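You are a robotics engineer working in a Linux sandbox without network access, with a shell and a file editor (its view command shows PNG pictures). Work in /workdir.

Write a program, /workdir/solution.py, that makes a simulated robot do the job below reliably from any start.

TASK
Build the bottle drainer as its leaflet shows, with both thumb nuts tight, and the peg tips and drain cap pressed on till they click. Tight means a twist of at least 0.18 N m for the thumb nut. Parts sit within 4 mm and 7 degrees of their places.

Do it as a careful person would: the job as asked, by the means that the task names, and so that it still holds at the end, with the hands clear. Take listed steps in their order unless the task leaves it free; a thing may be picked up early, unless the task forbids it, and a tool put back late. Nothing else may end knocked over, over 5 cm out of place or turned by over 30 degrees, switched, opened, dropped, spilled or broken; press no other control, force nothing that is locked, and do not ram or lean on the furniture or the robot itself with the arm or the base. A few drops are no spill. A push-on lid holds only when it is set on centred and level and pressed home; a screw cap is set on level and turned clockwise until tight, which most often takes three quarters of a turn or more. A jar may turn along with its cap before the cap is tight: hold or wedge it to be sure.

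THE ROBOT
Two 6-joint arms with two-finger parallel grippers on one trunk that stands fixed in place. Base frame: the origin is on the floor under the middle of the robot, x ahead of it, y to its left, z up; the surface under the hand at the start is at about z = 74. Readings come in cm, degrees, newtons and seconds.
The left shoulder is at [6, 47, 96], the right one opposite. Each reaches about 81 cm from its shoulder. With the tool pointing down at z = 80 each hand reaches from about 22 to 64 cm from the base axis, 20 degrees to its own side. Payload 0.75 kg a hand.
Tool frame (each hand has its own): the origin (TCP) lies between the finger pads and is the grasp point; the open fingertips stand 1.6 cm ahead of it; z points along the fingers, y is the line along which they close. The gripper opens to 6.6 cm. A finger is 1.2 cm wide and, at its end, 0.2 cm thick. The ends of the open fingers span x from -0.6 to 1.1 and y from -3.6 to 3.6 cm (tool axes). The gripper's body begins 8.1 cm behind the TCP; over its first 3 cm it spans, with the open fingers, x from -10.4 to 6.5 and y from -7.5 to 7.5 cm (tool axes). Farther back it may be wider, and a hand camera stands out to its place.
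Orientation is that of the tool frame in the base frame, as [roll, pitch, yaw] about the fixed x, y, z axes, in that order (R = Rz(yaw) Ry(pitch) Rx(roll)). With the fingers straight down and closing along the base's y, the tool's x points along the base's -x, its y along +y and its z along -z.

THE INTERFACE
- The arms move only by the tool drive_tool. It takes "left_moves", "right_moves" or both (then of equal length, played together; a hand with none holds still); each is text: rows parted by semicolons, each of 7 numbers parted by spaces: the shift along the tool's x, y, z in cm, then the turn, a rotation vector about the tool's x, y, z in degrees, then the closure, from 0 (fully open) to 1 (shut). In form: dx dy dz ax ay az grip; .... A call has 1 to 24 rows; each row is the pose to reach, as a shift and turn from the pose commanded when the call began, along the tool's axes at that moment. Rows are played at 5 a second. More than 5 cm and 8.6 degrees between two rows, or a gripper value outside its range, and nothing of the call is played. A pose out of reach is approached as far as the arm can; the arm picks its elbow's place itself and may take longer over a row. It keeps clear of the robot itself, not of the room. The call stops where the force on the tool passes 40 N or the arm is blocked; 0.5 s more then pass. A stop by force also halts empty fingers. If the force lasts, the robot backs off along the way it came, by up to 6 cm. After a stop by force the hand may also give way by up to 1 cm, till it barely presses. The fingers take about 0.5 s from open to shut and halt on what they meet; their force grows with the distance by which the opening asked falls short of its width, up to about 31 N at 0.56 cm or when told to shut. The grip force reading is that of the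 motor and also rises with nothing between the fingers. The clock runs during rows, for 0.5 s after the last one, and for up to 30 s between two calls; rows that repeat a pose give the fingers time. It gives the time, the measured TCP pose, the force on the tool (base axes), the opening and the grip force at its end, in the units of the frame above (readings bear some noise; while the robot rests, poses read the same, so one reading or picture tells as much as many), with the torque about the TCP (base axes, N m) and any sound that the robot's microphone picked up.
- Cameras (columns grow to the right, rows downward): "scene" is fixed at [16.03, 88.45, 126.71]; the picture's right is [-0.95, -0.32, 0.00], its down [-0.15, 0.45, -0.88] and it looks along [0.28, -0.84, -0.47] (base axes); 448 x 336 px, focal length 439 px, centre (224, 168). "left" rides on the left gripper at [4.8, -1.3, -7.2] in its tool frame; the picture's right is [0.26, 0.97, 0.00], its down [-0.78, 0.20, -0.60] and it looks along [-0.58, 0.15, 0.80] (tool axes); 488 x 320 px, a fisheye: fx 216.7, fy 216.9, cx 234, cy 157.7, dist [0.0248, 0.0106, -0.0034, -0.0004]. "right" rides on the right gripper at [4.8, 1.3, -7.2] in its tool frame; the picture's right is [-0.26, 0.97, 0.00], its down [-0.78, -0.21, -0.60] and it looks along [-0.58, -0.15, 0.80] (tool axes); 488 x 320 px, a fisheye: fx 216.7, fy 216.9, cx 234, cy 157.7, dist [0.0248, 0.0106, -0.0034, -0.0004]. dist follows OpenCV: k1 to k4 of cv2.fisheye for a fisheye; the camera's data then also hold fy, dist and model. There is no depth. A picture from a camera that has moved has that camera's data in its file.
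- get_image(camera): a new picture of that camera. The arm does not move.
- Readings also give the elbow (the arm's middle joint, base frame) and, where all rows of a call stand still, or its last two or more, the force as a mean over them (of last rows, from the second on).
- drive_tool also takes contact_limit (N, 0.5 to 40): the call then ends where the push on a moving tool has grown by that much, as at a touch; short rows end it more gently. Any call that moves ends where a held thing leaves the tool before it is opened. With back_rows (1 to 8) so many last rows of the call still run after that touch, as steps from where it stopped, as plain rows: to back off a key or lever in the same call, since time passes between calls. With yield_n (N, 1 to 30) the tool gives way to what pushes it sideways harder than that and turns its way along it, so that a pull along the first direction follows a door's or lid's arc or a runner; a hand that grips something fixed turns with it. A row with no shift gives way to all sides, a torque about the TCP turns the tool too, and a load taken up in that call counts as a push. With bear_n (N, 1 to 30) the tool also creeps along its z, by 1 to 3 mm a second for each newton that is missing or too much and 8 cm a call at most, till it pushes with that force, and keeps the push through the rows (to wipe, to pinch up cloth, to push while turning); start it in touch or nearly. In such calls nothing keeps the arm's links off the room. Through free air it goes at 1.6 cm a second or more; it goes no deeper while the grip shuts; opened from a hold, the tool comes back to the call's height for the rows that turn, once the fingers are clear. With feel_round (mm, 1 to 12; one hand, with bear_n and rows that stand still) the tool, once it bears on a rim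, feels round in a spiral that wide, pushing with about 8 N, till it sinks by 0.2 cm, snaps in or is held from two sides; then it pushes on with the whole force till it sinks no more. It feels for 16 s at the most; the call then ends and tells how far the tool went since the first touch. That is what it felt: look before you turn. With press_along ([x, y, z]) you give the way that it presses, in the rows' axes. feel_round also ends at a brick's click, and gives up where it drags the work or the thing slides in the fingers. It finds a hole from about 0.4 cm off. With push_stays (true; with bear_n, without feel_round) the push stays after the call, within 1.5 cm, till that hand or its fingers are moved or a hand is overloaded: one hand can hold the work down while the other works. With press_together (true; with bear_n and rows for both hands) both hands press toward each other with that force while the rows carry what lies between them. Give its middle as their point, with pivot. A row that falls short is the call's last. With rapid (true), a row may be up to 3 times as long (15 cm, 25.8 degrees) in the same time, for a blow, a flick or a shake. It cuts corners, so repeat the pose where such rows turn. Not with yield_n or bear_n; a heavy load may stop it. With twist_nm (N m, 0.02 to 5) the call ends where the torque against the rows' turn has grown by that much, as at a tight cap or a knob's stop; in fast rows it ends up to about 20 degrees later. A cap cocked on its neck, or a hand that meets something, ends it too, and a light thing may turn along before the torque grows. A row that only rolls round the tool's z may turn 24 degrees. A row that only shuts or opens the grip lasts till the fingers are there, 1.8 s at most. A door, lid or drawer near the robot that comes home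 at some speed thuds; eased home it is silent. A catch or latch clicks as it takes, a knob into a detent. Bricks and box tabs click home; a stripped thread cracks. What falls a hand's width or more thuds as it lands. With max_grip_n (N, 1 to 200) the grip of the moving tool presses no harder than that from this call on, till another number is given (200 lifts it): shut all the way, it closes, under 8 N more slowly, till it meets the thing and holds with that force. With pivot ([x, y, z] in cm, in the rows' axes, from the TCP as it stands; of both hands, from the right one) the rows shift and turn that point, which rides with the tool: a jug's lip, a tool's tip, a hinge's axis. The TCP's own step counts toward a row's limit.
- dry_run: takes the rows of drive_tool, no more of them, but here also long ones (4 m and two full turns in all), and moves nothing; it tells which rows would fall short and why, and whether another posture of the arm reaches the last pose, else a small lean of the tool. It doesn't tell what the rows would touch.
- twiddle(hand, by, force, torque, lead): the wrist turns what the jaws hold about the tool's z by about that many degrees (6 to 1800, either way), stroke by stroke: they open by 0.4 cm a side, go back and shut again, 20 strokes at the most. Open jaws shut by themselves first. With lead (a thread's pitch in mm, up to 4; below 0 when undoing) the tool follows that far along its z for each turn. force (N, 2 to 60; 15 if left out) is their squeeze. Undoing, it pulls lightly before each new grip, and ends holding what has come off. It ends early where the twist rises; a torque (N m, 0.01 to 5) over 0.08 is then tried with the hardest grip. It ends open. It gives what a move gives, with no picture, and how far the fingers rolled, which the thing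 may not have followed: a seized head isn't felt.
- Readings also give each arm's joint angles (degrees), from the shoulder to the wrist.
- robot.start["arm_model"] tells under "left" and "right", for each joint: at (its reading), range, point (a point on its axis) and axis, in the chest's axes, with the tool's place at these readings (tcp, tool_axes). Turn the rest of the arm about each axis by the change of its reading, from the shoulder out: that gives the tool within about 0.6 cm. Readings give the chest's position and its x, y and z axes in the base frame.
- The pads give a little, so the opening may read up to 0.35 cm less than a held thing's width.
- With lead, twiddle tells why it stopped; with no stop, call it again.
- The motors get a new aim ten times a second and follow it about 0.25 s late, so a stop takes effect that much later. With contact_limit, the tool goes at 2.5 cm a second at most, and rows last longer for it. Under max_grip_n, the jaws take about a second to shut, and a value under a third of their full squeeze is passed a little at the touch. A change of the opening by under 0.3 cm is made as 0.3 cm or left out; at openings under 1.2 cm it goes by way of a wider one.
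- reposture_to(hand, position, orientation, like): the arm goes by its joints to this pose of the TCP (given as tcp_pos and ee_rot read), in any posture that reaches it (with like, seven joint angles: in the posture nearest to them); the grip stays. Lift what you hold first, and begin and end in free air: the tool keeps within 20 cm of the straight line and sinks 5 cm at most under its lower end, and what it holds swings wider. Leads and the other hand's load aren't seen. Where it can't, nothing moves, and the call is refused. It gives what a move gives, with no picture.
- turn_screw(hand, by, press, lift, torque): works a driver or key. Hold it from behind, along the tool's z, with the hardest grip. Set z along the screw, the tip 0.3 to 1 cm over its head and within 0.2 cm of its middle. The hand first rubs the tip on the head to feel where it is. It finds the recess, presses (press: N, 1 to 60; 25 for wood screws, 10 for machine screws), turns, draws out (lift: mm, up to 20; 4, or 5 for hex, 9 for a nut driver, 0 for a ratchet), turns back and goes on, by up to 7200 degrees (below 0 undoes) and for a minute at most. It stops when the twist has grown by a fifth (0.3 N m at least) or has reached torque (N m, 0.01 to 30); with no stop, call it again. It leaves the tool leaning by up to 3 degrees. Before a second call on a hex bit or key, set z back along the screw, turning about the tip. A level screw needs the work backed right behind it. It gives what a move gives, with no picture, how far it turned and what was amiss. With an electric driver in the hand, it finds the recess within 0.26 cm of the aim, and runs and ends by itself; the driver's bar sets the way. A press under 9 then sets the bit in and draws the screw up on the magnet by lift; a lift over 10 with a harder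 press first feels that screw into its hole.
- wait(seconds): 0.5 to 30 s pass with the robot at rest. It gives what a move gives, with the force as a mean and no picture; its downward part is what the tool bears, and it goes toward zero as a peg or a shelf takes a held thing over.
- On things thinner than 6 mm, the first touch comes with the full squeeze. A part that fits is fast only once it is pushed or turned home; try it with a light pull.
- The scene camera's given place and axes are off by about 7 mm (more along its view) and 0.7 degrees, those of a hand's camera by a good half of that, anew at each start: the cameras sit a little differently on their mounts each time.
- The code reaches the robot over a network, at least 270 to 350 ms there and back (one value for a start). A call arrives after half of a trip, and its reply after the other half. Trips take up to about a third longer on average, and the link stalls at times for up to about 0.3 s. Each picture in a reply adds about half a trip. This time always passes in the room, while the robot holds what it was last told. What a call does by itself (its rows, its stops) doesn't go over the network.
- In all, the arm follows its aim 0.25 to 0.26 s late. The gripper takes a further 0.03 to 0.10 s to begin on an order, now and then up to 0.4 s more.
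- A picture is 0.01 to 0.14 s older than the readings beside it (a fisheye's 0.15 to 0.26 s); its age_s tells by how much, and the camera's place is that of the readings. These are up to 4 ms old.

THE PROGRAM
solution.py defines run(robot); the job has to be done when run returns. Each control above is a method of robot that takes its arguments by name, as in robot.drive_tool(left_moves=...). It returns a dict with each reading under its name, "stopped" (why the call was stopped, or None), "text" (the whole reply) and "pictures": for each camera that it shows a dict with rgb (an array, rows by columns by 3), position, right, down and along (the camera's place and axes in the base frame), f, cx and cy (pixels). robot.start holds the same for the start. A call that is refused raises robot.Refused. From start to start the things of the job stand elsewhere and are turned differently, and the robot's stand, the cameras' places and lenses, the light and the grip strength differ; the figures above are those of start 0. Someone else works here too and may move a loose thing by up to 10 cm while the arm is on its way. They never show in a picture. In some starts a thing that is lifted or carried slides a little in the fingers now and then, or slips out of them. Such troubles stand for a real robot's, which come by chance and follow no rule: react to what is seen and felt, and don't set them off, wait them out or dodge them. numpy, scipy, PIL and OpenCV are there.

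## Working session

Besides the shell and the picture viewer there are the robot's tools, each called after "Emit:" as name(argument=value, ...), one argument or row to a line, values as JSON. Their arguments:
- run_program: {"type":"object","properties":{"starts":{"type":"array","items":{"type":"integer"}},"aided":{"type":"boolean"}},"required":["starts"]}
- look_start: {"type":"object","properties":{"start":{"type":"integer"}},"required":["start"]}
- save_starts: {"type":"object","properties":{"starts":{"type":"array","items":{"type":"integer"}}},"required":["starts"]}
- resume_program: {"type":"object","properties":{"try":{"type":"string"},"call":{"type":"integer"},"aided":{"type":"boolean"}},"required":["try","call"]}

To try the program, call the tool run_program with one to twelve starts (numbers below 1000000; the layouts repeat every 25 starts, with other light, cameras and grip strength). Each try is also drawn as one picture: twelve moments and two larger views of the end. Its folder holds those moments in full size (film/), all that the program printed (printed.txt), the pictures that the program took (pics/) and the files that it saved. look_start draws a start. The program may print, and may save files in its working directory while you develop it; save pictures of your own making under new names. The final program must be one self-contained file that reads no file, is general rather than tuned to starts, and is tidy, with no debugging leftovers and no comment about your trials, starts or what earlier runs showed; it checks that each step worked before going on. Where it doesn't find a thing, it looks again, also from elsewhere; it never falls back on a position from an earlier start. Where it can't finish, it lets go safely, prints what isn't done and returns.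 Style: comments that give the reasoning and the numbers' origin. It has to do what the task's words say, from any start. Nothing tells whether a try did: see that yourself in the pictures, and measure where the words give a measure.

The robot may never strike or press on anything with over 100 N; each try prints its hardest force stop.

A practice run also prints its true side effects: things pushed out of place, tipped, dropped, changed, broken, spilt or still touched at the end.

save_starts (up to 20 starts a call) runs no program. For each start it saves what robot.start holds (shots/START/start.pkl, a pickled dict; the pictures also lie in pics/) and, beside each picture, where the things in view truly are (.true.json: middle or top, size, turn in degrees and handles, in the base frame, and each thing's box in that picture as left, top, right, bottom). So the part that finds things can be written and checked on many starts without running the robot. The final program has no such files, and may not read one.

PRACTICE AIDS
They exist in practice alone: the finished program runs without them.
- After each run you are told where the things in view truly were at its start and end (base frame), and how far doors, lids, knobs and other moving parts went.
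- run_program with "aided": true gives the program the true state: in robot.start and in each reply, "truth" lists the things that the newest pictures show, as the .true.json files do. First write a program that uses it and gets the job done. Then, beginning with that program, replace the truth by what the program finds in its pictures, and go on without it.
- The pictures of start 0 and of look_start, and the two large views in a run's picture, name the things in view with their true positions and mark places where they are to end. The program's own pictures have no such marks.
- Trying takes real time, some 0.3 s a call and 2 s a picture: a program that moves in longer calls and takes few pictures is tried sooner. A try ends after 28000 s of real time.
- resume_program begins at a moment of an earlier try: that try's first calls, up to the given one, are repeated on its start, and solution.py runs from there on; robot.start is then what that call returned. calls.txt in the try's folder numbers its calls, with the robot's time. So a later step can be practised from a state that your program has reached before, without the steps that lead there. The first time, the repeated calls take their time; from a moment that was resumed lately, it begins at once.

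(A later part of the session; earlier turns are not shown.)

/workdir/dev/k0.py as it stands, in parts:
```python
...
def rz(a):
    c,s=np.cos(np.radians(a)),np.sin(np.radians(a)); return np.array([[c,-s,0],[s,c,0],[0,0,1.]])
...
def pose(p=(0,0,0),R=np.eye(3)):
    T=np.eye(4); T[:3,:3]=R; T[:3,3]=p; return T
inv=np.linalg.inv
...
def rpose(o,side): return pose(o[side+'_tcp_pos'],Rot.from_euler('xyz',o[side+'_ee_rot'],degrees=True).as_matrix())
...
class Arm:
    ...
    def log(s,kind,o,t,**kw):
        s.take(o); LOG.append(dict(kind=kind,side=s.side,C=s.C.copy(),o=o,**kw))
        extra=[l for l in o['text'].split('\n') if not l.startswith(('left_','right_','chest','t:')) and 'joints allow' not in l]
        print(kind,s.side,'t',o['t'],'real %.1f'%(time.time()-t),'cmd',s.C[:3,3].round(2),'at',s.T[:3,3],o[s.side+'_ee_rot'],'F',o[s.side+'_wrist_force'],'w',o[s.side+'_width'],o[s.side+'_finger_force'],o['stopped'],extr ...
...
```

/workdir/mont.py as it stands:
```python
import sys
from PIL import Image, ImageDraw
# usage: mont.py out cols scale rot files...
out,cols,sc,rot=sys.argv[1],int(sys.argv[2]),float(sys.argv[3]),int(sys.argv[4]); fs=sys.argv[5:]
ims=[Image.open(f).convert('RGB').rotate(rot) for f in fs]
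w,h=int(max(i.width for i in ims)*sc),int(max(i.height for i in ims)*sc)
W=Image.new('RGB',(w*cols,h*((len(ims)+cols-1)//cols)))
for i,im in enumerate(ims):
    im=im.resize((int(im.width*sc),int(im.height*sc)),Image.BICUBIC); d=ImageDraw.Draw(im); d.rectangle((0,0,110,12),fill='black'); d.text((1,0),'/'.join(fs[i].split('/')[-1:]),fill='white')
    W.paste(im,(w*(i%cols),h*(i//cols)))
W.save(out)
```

View /workdir/v/a.png

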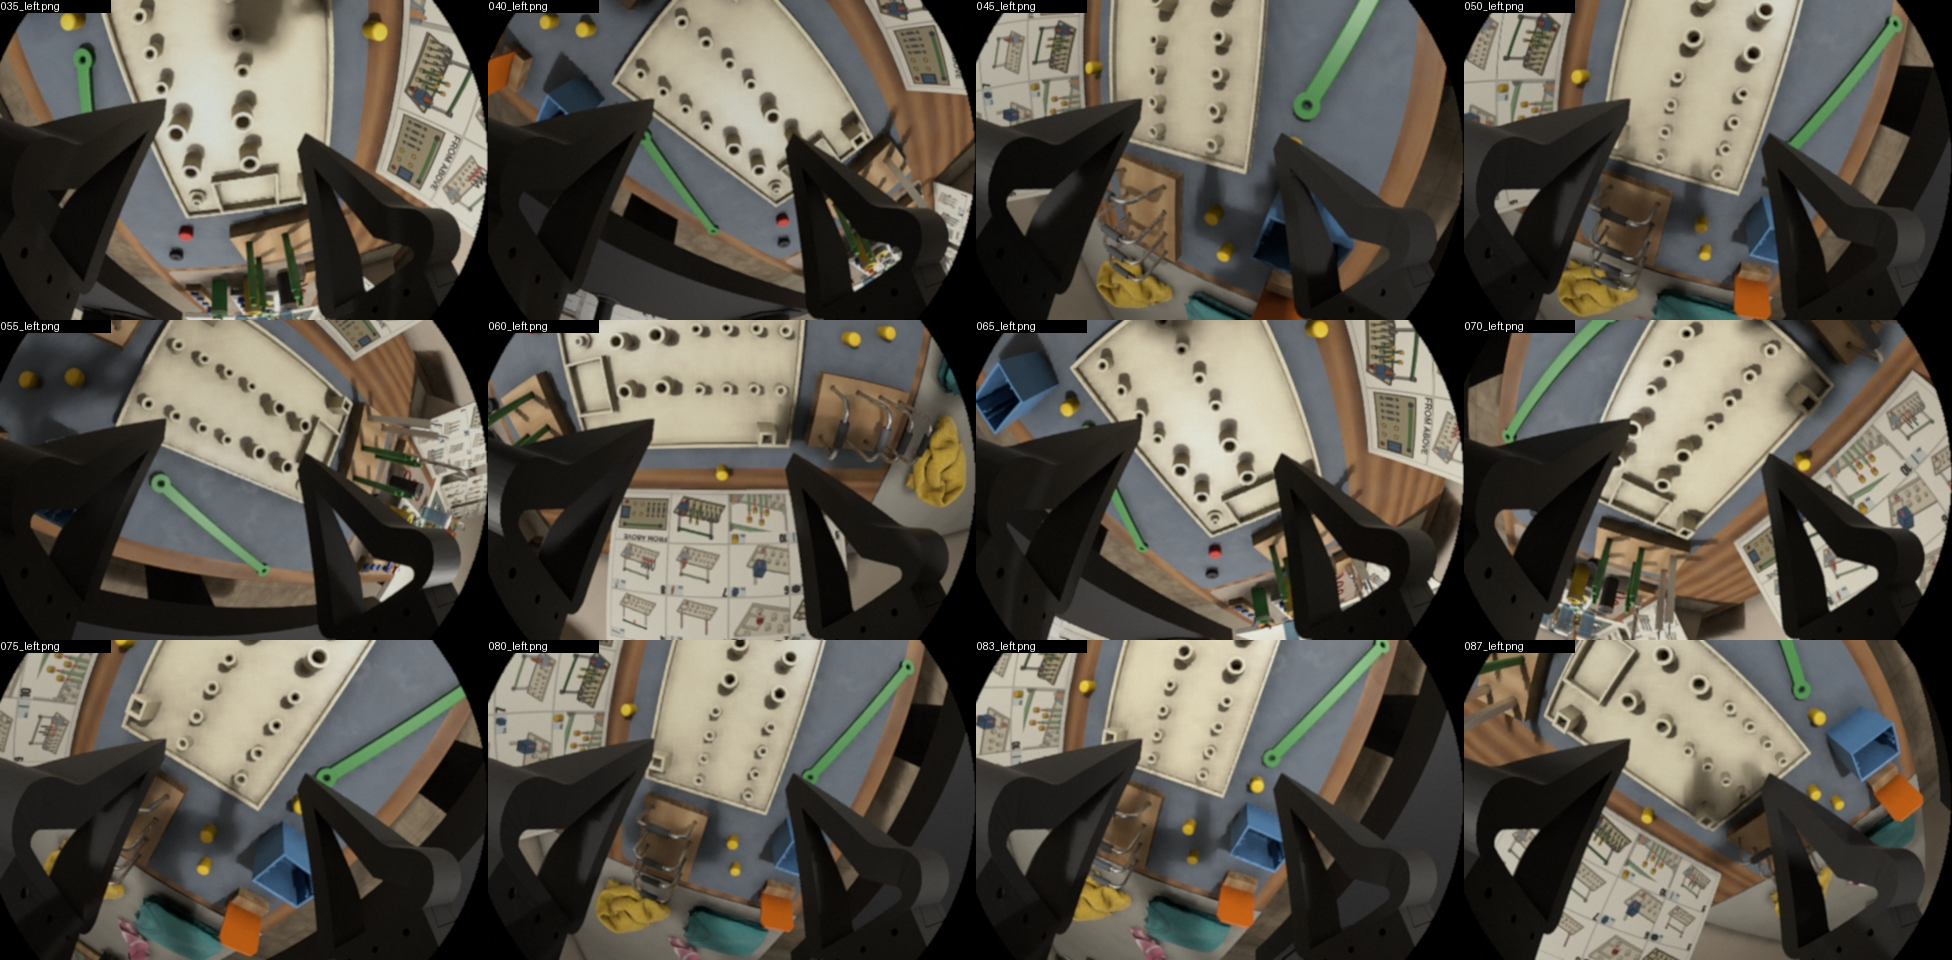

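```bash
cd /workdir && python3 - <<'E'
import sys; sys.path.insert(0,'dev')
from k0 import *
np.set_printoptions(precision=2,suppress=True,linewidth=200)
for s in range(25):
    o=pickle.load(open(f'shots/{s}/start.pkl','rb')); out=[]
    for side in ['left','right']:
        p=o['pictures'][side]; C=pose(p['position'],np.c_[p['right'],p['down'],p['along']]); X=inv(rpose(o,side))@C
        out+= [X[:3,3],X[:3,2],X[:3,0]]
    p=o['pictures']['scene']
    print(s,*out,p['position'],p['f'],o['arm_model']['left']['point'][1],o['chest position'])
E
python3 mont.py v/a.png 5 0.8 0 $(for s in $(seq 0 24); do echo shots/$s/pics/000_right.png; done)
```

```text
0 [ 4.89 -1.19 -7.13] [-0.58  0.15  0.8 ] [ 0.26  0.97 -0.  ] [ 4.86  1.34 -7.35] [-0.58 -0.15  0.8 ] [-0.26  0.97 -0.  ] [ 16.03  88.45 126.71] 439.2 [6.0, 47.0, 0.0] [0.02, 0.01, 96.0]
1 [ 4.73 -1.23 -7.1 ] [-0.58  0.15  0.8 ] [0.26 0.97 0.  ] [ 4.76  1.31 -7.37] [-0.58 -0.15  0.8 ] [-0.26  0.97  0.  ] [ 17.35 -74.4  117.53] 415.6 [6.0, 47.0, 0.0] [0.0, 0.0, 96.0]
2 [ 4.83 -1.34 -7.13] [-0.58  0.15  0.8 ] [ 0.26  0.97 -0.  ] [ 4.83  1.25 -7.32] [-0.58 -0.15  0.8 ] [-0.26  0.97  0.  ] [   9.74 -106.08  115.28] 461.6 [6.0, 47.0, 0.0] [-0.01, 0.02, 96.02]
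3 [ 4.84 -1.19 -7.16] [-0.58  0.15  0.8 ] [ 0.25  0.97 -0.  ] [ 4.82  1.34 -7.31] [-0.58 -0.15  0.8 ] [-0.26  0.97 -0.  ] [  3.07 -79.87 123.76] 424.1 [6.0, 47.0, 0.0] [-0.01, 0.02, 95.98]
4 [ 4.76 -1.21 -7.12] [-0.58  0.15  0.8 ] [ 0.26  0.97 -0.  ] [ 4.74  1.27 -7.33] [-0.58 -0.15  0.8 ] [-0.26  0.97 -0.  ] [ 50.97  84.03 126.18] 370.6 [6.0, 47.0, 0.0] [-0.01, 0.01, 95.99]
5 [ 4.73 -1.31 -7.11] [-0.58  0.15  0.8 ] [ 0.26  0.97 -0.  ] [ 4.81  1.24 -7.36] [-0.58 -0.15  0.8 ] [-0.26  0.97 -0.  ] [  -5.48 -106.1   129.34] 461.6 [6.0, 47.0, 0.0] [0.01, 0.01, 96.01]
6 [ 4.75 -1.24 -7.15] [-0.58  0.16  0.8 ] [ 0.26  0.97 -0.  ] [ 4.78  1.27 -7.35] [-0.58 -0.15  0.8 ] [-0.26  0.97 -0.  ] [ 35.68 -64.57 123.59] 440.1 [6.0, 47.0, 0.0] [-0.03, -0.0, 95.98]
7 [ 4.75 -1.21 -7.15] [-0.58  0.15  0.8 ] [ 0.25  0.97 -0.  ] [ 4.76  1.3  -7.33] [-0.58 -0.15  0.8 ] [-0.26  0.97  0.  ] [  2.25  77.82 118.4 ] 457.5 [6.0, 47.0, 0.0] [0.01, -0.0, 96.01]
8 [ 4.83 -1.22 -7.05] [-0.58  0.15  0.8 ] [0.26 0.97 0.  ] [ 4.74  1.3  -7.36] [-0.58 -0.15  0.8 ] [-0.26  0.97  0.  ] [ 27.5   84.02 117.01] 412.3 [6.0, 47.0, 0.0] [0.0, -0.01, 96.01]
9 [ 4.94 -1.35 -7.12] [-0.58  0.15  0.8 ] [0.26 0.97 0.  ] [ 4.9   1.29 -7.36] [-0.58 -0.15  0.8 ] [-0.26  0.97  0.  ] [ 13.72 -77.39 104.78] 438.5 [6.0, 47.0, 0.0] [0.0, 0.02, 96.0]
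10 [ 4.94 -1.27 -7.13] [-0.58  0.15  0.8 ] [0.25 0.97 0.  ] [ 4.89  1.33 -7.33] [-0.58 -0.15  0.8 ] [-0.26  0.97  0.  ] [ 17.14  89.02 115.01] 437.7 [6.0, 47.0, 0.0] [-0.0, -0.01, 96.0]
11 [ 4.77 -1.4  -7.11] [-0.58  0.15  0.8 ] [0.26 0.97 0.  ] [ 4.87  1.18 -7.35] [-0.58 -0.15  0.8 ] [-0.26  0.97  0.  ] [  8.66  85.65 125.31] 461.2 [6.0, 47.0, 0.0] [-0.02, -0.02, 96.0]
12 [ 4.75 -1.33 -7.12] [-0.58  0.15  0.8 ] [ 0.25  0.97 -0.  ] [ 4.82  1.21 -7.33] [-0.58 -0.15  0.8 ] [-0.26  0.97 -0.  ] [ 12.01 -66.88 114.33] 431.9 [6.0, 47.0, 0.0] [0.01, 0.0, 96.0]
13 [ 4.86 -1.19 -7.16] [-0.58  0.15  0.8 ] [0.26 0.97 0.  ] [ 4.85  1.36 -7.34] [-0.58 -0.15  0.8 ] [-0.25  0.97  0.  ] [  9.46  87.03 121.42] 424.4 [6.0, 47.0, 0.0] [0.01, -0.01, 95.99]
14 [ 4.87 -1.39 -7.09] [-0.58  0.15  0.8 ] [ 0.26  0.97 -0.  ] [ 4.9   1.22 -7.37] [-0.58 -0.15  0.8 ] [-0.26  0.97 -0.  ] [ 25.21 -78.56 113.4 ] 445.3 [6.0, 47.0, 0.0] [0.01, 0.01, 95.98]
15 [ 4.43 -1.11 -6.63] [-0.58  0.15  0.8 ] [0.26 0.97 0.  ] [ 4.75  1.31 -7.36] [-0.58 -0.15  0.8 ] [-0.26  0.97  0.  ] [  6.68 -68.35 126.74] 461.6 [6.0, 47.0, 0.0] [0.01, -0.01, 95.98]
16 [ 4.72 -1.33 -7.13] [-0.58  0.15  0.8 ] [0.26 0.97 0.  ] [ 4.79  1.25 -7.35] [-0.58 -0.16  0.8 ] [-0.26  0.97  0.  ] [ 33.   -63.02 118.57] 411.2 [6.0, 47.0, 0.0] [-0.0, -0.01, 96.01]
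17 [ 4.73 -1.26 -7.15] [-0.58  0.15  0.8 ] [ 0.26  0.97 -0.  ] [ 4.77  1.27 -7.34] [-0.58 -0.15  0.8 ] [-0.26  0.97  0.  ] [  2.9   84.64 120.64] 408.4 [6.0, 47.0, 0.0] [-0.0, -0.0, 96.01]
18 [ 4.83 -1.16 -7.09] [-0.58  0.15  0.8 ] [0.26 0.97 0.  ] [ 4.78  1.34 -7.38] [-0.58 -0.15  0.8 ] [-0.26  0.97 -0.  ] [ 26.5  -73.42 124.19] 417.3 [6.0, 47.0, 0.0] [-0.01, -0.0, 95.99]
19 [ 4.86 -1.23 -7.18] [-0.58  0.15  0.8 ] [ 0.26  0.97 -0.  ] [ 4.79  1.35 -7.34] [-0.58 -0.15  0.8 ] [-0.25  0.97 -0.  ] [ 21.85  97.23 116.75] 432.4 [6.0, 47.0, 0.0] [0.01, 0.02, 95.99]
20 [ 4.83 -1.39 -7.12] [-0.58  0.15  0.8 ] [ 0.26  0.97 -0.  ] [ 4.88  1.18 -7.34] [-0.58 -0.15  0.8 ] [-0.26  0.97 -0.  ] [ 12.1   83.75 127.57] 435.5 [6.0, 47.0, 0.0] [-0.0, -0.0, 96.0]
21 [ 4.88 -1.19 -7.14] [-0.58  0.15  0.8 ] [ 0.26  0.97 -0.  ] [ 4.79  1.37 -7.33] [-0.58 -0.15  0.8 ] [-0.26  0.97 -0.  ] [ 25.53 -84.35 110.05] 412.5 [6.0, 47.0, 0.0] [0.0, -0.01, 95.99]
22 [ 4.79 -1.14 -7.12] [-0.58  0.15  0.8 ] [ 0.26  0.97 -0.  ] [ 4.76  1.36 -7.4 ] [-0.58 -0.15  0.8 ] [-0.26  0.97 -0.  ] [  7.3   86.2  111.64] 458.4 [6.0, 47.0, 0.0] [0.0, -0.01, 96.0]
23 [ 4.79 -1.19 -7.13] [-0.58  0.15  0.8 ] [ 0.25  0.97 -0.  ] [ 4.8   1.32 -7.35] [-0.58 -0.15  0.8 ] [-0.26  0.97 -0.  ] [ 10.83 -81.49 116.21] 413.7 [6.0, 47.0, 0.0] [-0.01, 0.01, 96.0]
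24 [ 4.77 -1.21 -7.14] [-0.58  0.15  0.8 ] [ 0.26  0.97 -0.  ] [ 4.76  1.29 -7.36] [-0.58 -0.15  0.8 ] [-0.26  0.97 -0.  ] [-44.7  -58.85 139.25] 461.6 [6.0, 47.0, 0.0] [-0.01, 0.0, 96.01]
```

View /workdir/v/a.png

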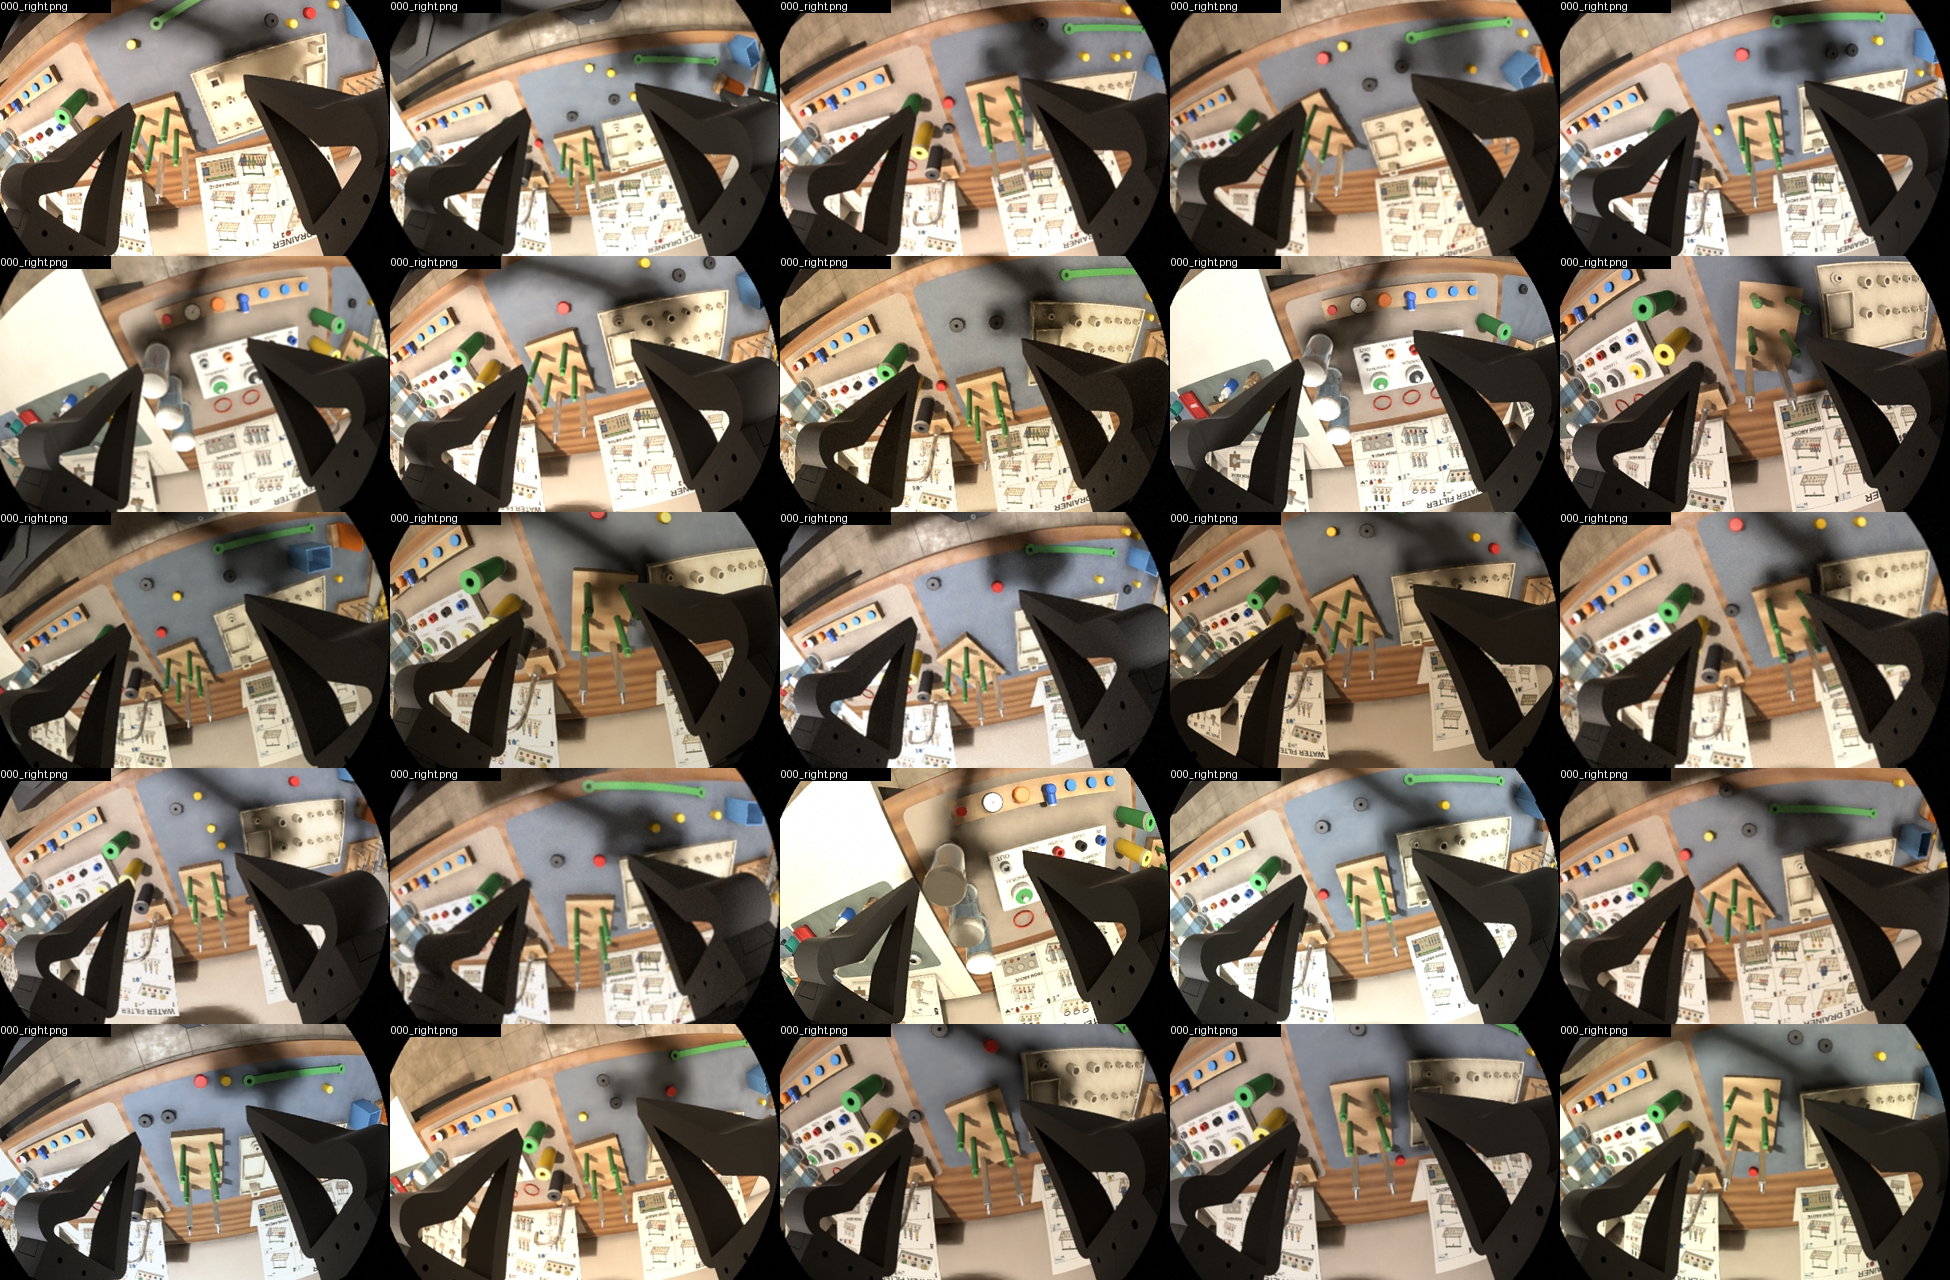

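```bash
cd /workdir && cat > dev/v0.py <<'E'
from k0 import *
import cv2
np.set_printoptions(precision=2,suppress=True,linewidth=200)
K=dict(fx=216.7,fy=216.9,cx=234.0,cy=157.7); DIST=np.array([0.0248,0.0106,-0.0034,-0.0004])
TH=np.linspace(0,1.6,400); THD=TH*(1+DIST[0]*TH**2+DIST[1]*TH**4+DIST[2]*TH**6+DIST[3]*TH**8)
def proj(P):
    r=np.hypot(P[...,0],P[...,1])+1e-12; t=np.minimum(np.arctan2(r,P[...,2]),1.6); t2=t*t
    d=t*(1+t2*(DIST[0]+t2*(DIST[1]+t2*(DIST[2]+t2*DIST[3]))))/r
    return np.stack([K['cx']+K['fx']*d*P[...,0],K['cy']+K['fy']*d*P[...,1]],-1)
def rays(uv):
    uv=np.asarray(uv,float); x=(uv[...,0]-K['cx'])/K['fx']; y=(uv[...,1]-K['cy'])/K['fy']; d=np.hypot(x,y)+1e-12; t=np.interp(d,THD,TH)
    return np.stack([np.sin(t)*x/d,np.sin(t)*y/d,np.cos(t)],-1)
def ap(T,P): return np.asarray(P,float)@T[:3,:3].T+T[:3,3]
def campose(p):
    R=np.c_[p['right'],p['down'],p['along']]; u,_,v=np.linalg.svd(R); return pose(p['position'],u@v)
def ex(v): return pose(v[:3],Rot.from_rotvec(np.radians(v[3:6])).as_matrix())
def lg(T): return np.r_[T[:3,3],np.degrees(Rot.from_matrix(T[:3,:3]).as_rotvec())]
def pics(run,tag=None):
    return [e for e in pickle.load(open(f'/workdir/runs/{run}/log.pkl','rb')) if e['kind']=='pic' and (tag is None or e['tag']==tag)]
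def rect(rgb,Tco,z,xr,yr,s):
    X,Y=np.meshgrid(np.arange(xr[0],xr[1],1/s),np.arange(yr[1],yr[0],-1/s)); uv=proj(ap(Tco,np.stack([X,Y,0*X+z],-1))).astype(np.float32)
    return cv2.remap(rgb,uv[...,0],uv[...,1],cv2.INTER_CUBIC)
def wr(f,im): cv2.imwrite('/workdir/v/'+f,np.ascontiguousarray(im[...,::-1]) if im.ndim==3 else im)
def tile(ims,c):
    ims=list(ims)+[0*ims[0]]*(-len(ims)%c); return np.vstack([np.hstack(ims[i:i+c]) for i in range(0,len(ims),c)])
E
python3 - <<'E'
import sys; sys.path.insert(0,'dev')
from v0 import *
ims=[]
for s,idx in [(0,[5,21]),(15,[5,21]),(22,[5,18]),]:
    P=pics(f'006_start{s}','base')
    for i in idx:
        e=P[i]; B=[t for t in e['truth'] if t['name']=='drainer base'][0]
        TB=pose([*B['centre'][:2],74],rz(B['yaw']))
        im=rect(e['pic']['rgb'],inv(campose(e['pic']))@TB,2.5,(-20,20),(-13,13),20)
        for x in range(-20,21,2):
            for y in range(-12,13,2): cv2.circle(im,((x+20)*20,(13-y)*20),3 if x%10==0 and y%10==0 else 1,(255,0,0),-1)
        ims.append(im)
wr('a.png',tile(ims,2))
E
```

```text
(no output)
```

View /workdir/v/a.png

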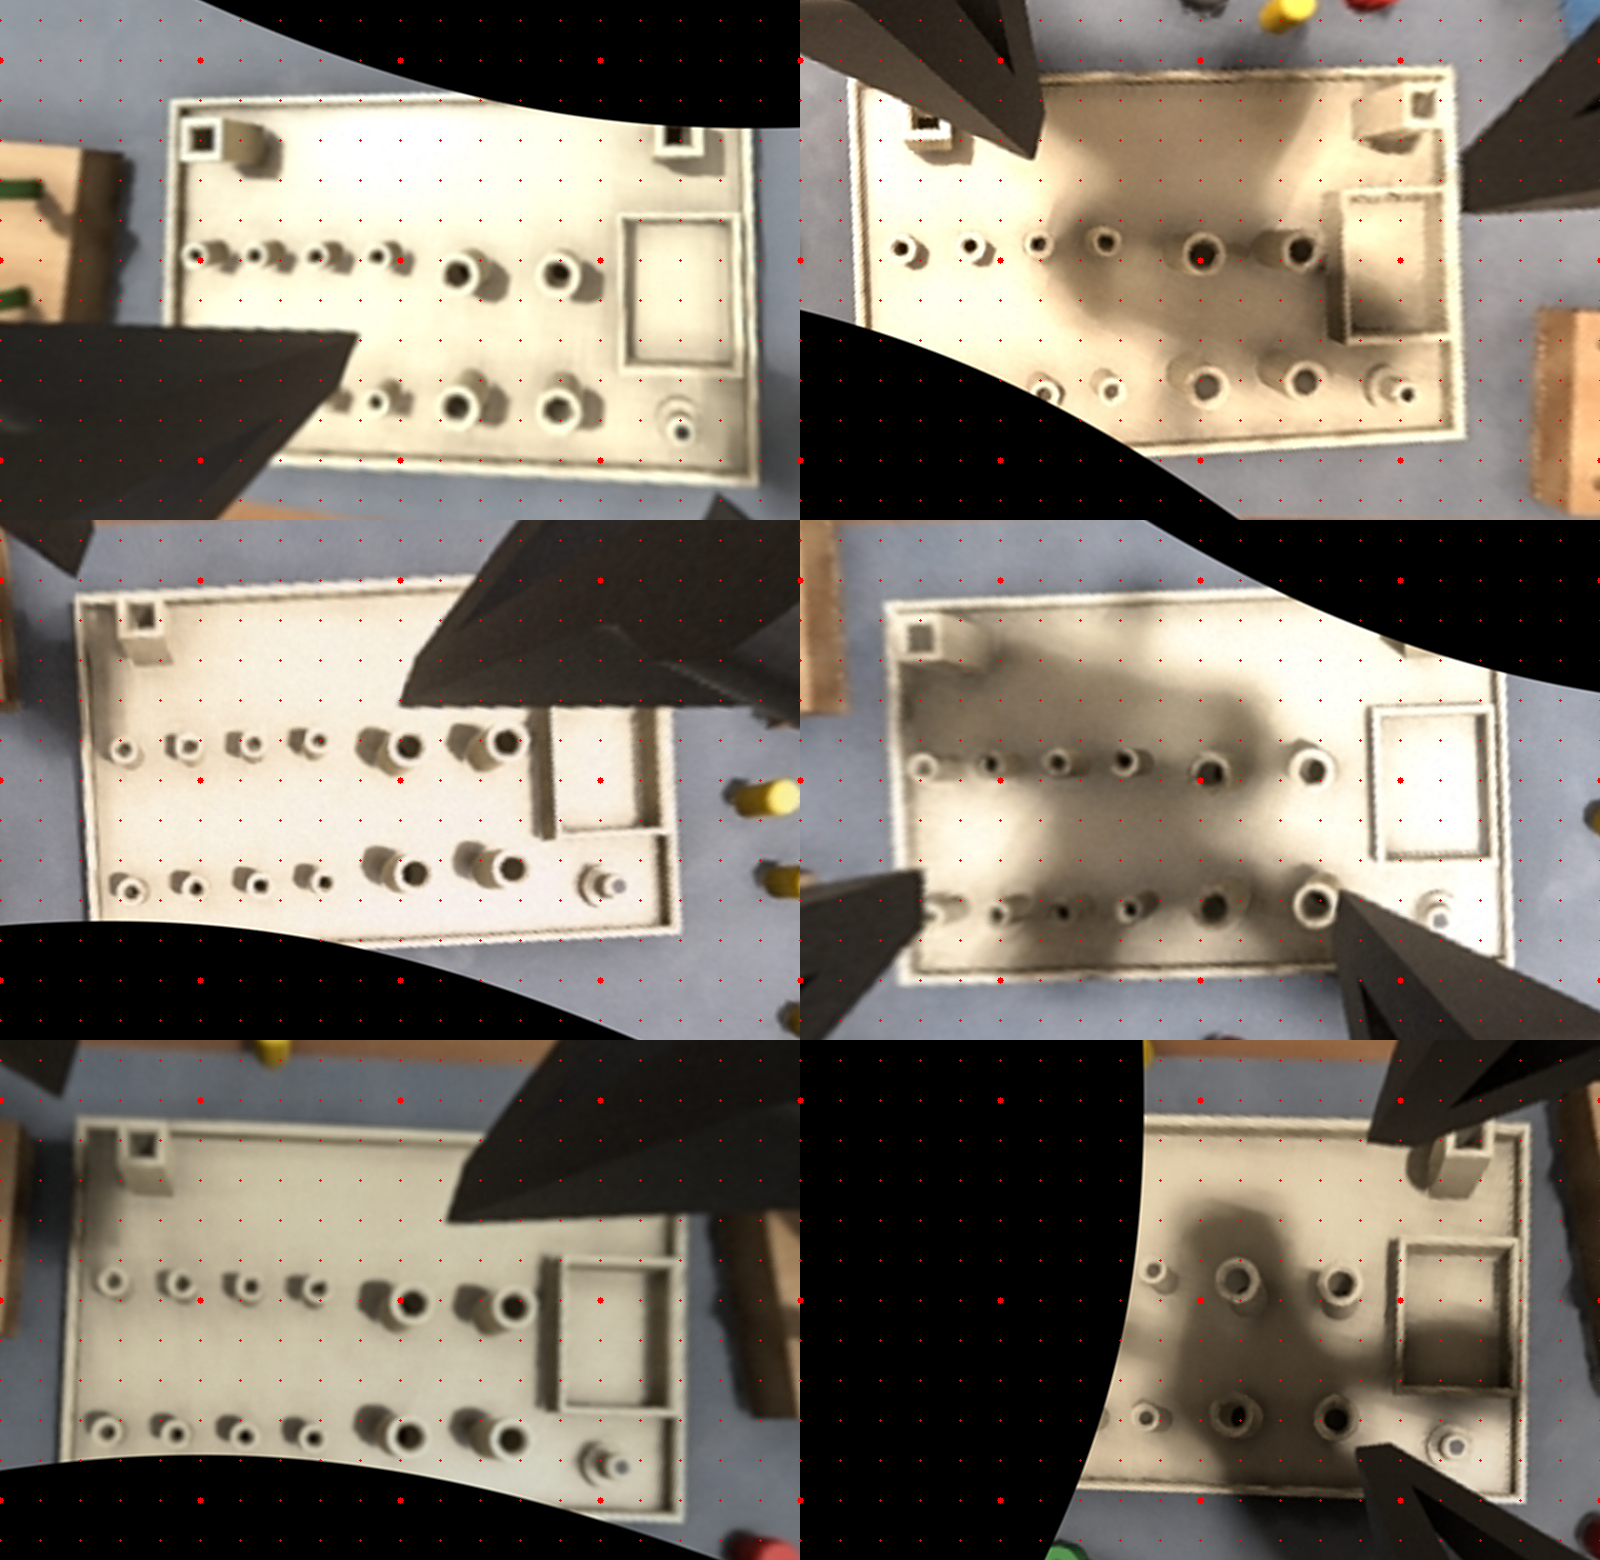

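```bash
cd /workdir && cat > dev/b0.py <<'E'
from v0 import *
def circ(c,r,sgn,step=0.3):
    n=max(8,int(2*np.pi*abs(r)/step)) if step<5 else step; a=np.arange(n)*2*np.pi/n; u=np.c_[np.cos(a),np.sin(a),0*a]
    return np.c_[c+r*u,-u[:,1],u[:,0],0*a,-sgn*u]
def rectg(c,hx,hy,sgn,nx,ny):
    out=[]
    for u,v,h,l,n in [((1,0,0),(0,1,0),hx,hy,ny),((-1,0,0),(0,1,0),hx,hy,ny),((0,1,0),(1,0,0),hy,hx,nx),((0,-1,0),(1,0,0),hy,hx,nx)]:
        u,v=np.array(u),np.array(v); t=((np.arange(n)+.5)/n*2-1)*(l-0.1)
        out.append(np.c_[c+u*h+t[:,None]*v,np.tile(v,(n,1)),np.tile(-sgn*u,(n,1))])
    return np.vstack(out)
PAR=dict(rz=1.4,rw=.3,rb=0,hx=-13,hp=3.4,hy1=.5,hy2=-7,hz=2.4,ho=.75,hi=.42,px1=2,px2=7.2,py1=0,py2=-6.9,pz=2.9,po=1.1,pi=.68,qx=12,qy=7,qz=4.4,qo=1.15,qi=.68,sx=12.5,sy=-.7,sz=1.9,sa=2.7,sb=3.7,sw=.3,dx=12.5,dy=-7.2,dz=2.6,do=.65,di=.35)
def model(p):
    E=[];S=[];G=[]
    def add(e,g): E.append(e); G.extend([g]*len(e))
    A=np.array
    add(rectg(A([0,0,p['rz']]),16+p['rb'],10+p['rb'],1,40,25),0); add(rectg(A([0,0,p['rz']]),16-p['rw'],10-p['rw'],-1,40,25),1)
    for c,o,i,n in [((p['hx']+k*p['hp'],y,p['hz']),p['ho'],p['hi'],10) for k in range(4) for y in(p['hy1'],p['hy2'])]+[((x,y,p['pz']),p['po'],p['pi'],16) for x in(p['px1'],p['px2']) for y in(p['py1'],p['py2'])]+[((p['dx'],p['dy'],p['dz']),p['do'],p['di'],10)]:
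        add(circ(A(c),o,1,n),2); add(circ(A(c),i,-1,n),3); S.append((*c,o))
    for s in(-1,1):
        c=A([s*p['qx'],p['qy'],p['qz']]); add(rectg(c,p['qo'],p['qo'],1,5,5),4); add(rectg(c,p['qi'],p['qi'],-1,3,3),5); S.append((*c,p['qo']*1.3))
    c=A([p['sx'],p['sy'],p['sz']]); add(rectg(c,p['sa']+p['sw'],p['sb']+p['sw'],1,9,12),6); add(rectg(c,p['sa'],p['sb'],-1,9,12),7)
    return np.vstack(E),A(S),A(G)
def visible(P,S,cam):
    ok=np.ones(len(P),bool); d=cam-P
    for x,y,z,r in S:
        tm=(z-P[:,2])/d[:,2]; t=np.clip(((np.array([x,y])-P[:,:2])*d[:,:2]).sum(1)/(d[:,:2]**2).sum(1),0,np.maximum(tm,0))
        ok&=~((tm>1e-3)&(np.linalg.norm(P[:,:2]+t[:,None]*d[:,:2]-[x,y],axis=1)<r+.2))
    return ok
def samp(im,uv): return cv2.remap(im,uv[...,0].astype(np.float32),uv[...,1].astype(np.float32),cv2.INTER_LINEAR,borderMode=cv2.BORDER_CONSTANT)
def fingermask(P):
    m=np.percentile(np.array([e['pic']['rgb'].max(2) for e in P]),75,axis=0)>95
    return cv2.erode(m.astype(np.uint8),np.ones((9,9)),borderValue=0).astype(np.float32)
def normals(T,E):
    uv=proj(ap(T,E[:,:3])); t=proj(ap(T,E[:,:3]+.01*E[:,3:6]))-uv; t/=np.linalg.norm(t,axis=1)[:,None]+1e-12
    n=np.c_[-t[:,1],t[:,0]]; i=proj(ap(T,E[:,:3]+.01*E[:,6:9]))-uv; n*=np.sign((n*i).sum(1))[:,None]
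    return uv,t,n
def lum(rgb,s): return cv2.GaussianBlur(np.log(rgb.astype(np.float32)@np.float32([.45,.45,.1])+25),(0,0),s)
def measure(L,mask,T,E,S,sig):
    uv,t,n=normals(T,E); ok=visible(E[:,:3],S,inv(T)[:3,3])&(samp(mask,uv[None])[0]>.99)
    s=np.arange(-np.ceil(2.5*sig+1),np.ceil(2.5*sig+1)+.1,.5)
    pr=sum(samp(L,uv[:,None]+s[None,:,None]*n[:,None]+k*t[:,None]) for k in(-1,0,1))/3
    g=(pr[:,2:]-pr[:,:-2]); s=s[1:-1]
    pk=(g[:,1:-1]>=g[:,:-2])&(g[:,1:-1]>g[:,2:])&(g[:,1:-1]>.015)
    sc=pk*np.sqrt(np.maximum(g[:,1:-1],0))*np.exp(-.5*(s[1:-1]/(1.5*sig))**2); j=sc.argmax(1)+1; r=np.arange(len(j))
    a,b,c=g[r,j-1],g[r,j],g[r,j+1]; off=s[j]+.25*(a-c)/np.minimum(a-2*b+c,-1e-9)
    ok&=sc.max(1)>0; w=ok*np.clip(b/.08,0,1); off=np.where(ok,off,0)
    return uv+off[:,None]*n,n,w,visible(E[:,:3],S,inv(T)[:3,3])&(samp(mask,uv[None])[0]>.99)
def posejac(T,P,n):
    uv=proj(ap(T,P)); return uv,np.stack([((proj(ap(ex(np.eye(6)[k]*1e-3)@T,P))-uv)*n).sum(1)/1e-3 for k in range(6)],1)
def fit(rgb,mask,T,E,S,sigs=(5,5,3,3,2,1.5,1,1,.8)):
    for sig in sigs:
        L=lum(rgb,max(.6,sig/3)); m,n,w,vis=measure(L,mask,T,E,S,sig)
        uv,J=posejac(T,E[:,:3],n); r=((m-uv)*n).sum(1); d=np.zeros(6)
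        for it in range(5):
            ww=w/(1+((r-J@d)/(.6*sig))**2); d=np.linalg.solve(J.T@(J*ww[:,None])+np.eye(6),J.T@(ww*r))
        T=ex(d)@T
    return T,(w*(abs(r-J@d)<.8)).sum()/max(vis.sum(),100)
def coarse(rgb,mask,T,E,S):
    s=3; im=rect(lum(rgb,1),T,2,(-26,26),(-20,20),s); mk=rect(mask,T,2,(-26,26),(-20,20),s)>.99
    gx=cv2.Sobel(im,-1,1,0)/8*mk; gy=-cv2.Sobel(im,-1,0,1)/8*mk; m=np.hypot(gx,gy)+.05; gx/=m; gy/=m
    out=[]
    for a in(-4,-2,0,2,4):
      for dz in(-3,-2,-1,0,1,2,3):
        O=pose([0,0,dz],rz(a)); c=inv(T)[:3,3]; P=ap(O,E[:,:3]); P=c+(P-c)*((2-c[2])/(P[:,2]-c[2]))[:,None]
        tx=np.zeros((26*s,40*s),np.float32); ty=tx.copy(); i=np.clip(np.round((13-P[:,1])*s).astype(int),0,26*s-1); j=np.clip(np.round((P[:,0]+20)*s).astype(int),0,40*s-1)
        np.add.at(tx,(i,j),E[:,6]); np.add.at(ty,(i,j),E[:,7])
        R=cv2.matchTemplate(gx,tx,cv2.TM_CCORR)+cv2.matchTemplate(gy,ty,cv2.TM_CCORR); _,v,_,l=cv2.minMaxLoc(R)
        out.append((v,T@pose([l[0]/s-6,7-l[1]/s,0])@O))
    return [o[1] for o in sorted(out,key=lambda o:-o[0])[:6]]
def draw(rgb,T,E,S=None,k=2,col=(255,0,0)):
    im=cv2.resize(rgb,None,fx=k,fy=k,interpolation=cv2.INTER_CUBIC); P=E[:,:3]
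    if S is not None: P=P[visible(P,S,inv(T)[:3,3])]
    for u in proj(ap(T,P)): cv2.circle(im,tuple(np.round(((u+.5)*k-.5)*16).astype(int)),12,col,-1,cv2.LINE_AA,4)
    return im
E
cat > t1.py <<'E'
import sys; sys.path.insert(0,'dev')
from b0 import *
E,S,G=model(PAR); D=[]
for s in [0,9,15,22,24,6]:
  for side in ['left','right']:
    A=[e for e in pics(f'006_start{s}') if e['side']==side]; mask=fingermask(A); sc=[]
    B=[t for t in A[0]['truth'] if t['name']=='drainer base'][0]; TB=pose([*B['centre'][:2],74],rz(B['yaw']))
    for e in A:
        if e['tag']!='base': continue
        T0=inv(campose(e['pic']))@TB
        T,q=max([fit(e['pic']['rgb'],mask,T,E,S) for T in coarse(e['pic']['rgb'],mask,T0,E[G!=1],S)],key=lambda x:x[1])
        D.append(dict(s=s,side=side,e=e,mask=mask,T=T,q=q,TB=TB)); sc.append(q)
    print(s,side,np.array(sc))
pickle.dump(D,open('v/D.pkl','wb'))
wr('a.png',tile([draw(d['e']['pic']['rgb'],d['T'],E,S) for d in D[5::32]][:4],2))
E
time python3 t1.py
```

```text
0 left [0.37 0.31 0.27 0.38 0.32 0.36 0.29 0.27 0.4  0.4  0.38 0.4  0.3  0.34 0.29 0.33]
0 right [0.54 0.32 0.36 0.52 0.36 0.43 0.45 0.39 0.41 0.4  0.39 0.38 0.47 0.49 0.41 0.37]
9 left [0.33 0.38 0.4  0.38 0.39 0.35 0.27 0.36 0.37 0.43 0.45 0.35 0.4  0.32 0.37 0.41]
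9 right [0.4  0.31 0.32 0.4  0.4  0.47 0.4  0.35 0.39 0.45 0.46 0.45 0.42 0.43 0.35 0.39]
15 left [0.34 0.34 0.45 0.4  0.39 0.32 0.35 0.33 0.37 0.43 0.33 0.33 0.37 0.28 0.34 0.41]
15 right [0.32 0.34 0.31 0.36 0.35 0.39 0.35 0.27 0.37 0.35 0.4  0.36 0.4  0.43 0.3  0.34]
22 left [0.3  0.27 0.33 0.35 0.31 0.31 0.31 0.31 0.34 0.38 0.32 0.3  0.36 0.3  0.32 0.38]
22 right [0.41 0.32 0.32 0.36 0.38 0.32 0.35 0.32 0.36 0.36 0.41 0.43 0.43 0.37 0.37 0.37]
24 left [0.38 0.35 0.4  0.41 0.38 0.33 0.39 0.41 0.35 0.45 0.4  0.37 0.38 0.3  0.44 0.42]
24 right [0.53 0.36 0.32 0.35 0.38 0.34 0.38 0.37 0.32 0.35 0.37 0.38 0.48 0.37 0.39 0.31]
6 left [0.33 0.33 0.4  0.37 0.35 0.31 0.31 0.4  0.35 0.43 0.35 0.33 0.36 0.31 0.33 0.4 ]
6 right [0.33 0.31 0.3  0.34 0.32 0.32 0.33 0.29 0.3  0.32 0.38 0.37 0.38 0.33 0.36 0.36]
real	1m36.644s
user	1m36.152s
sys	0m0.291s
```

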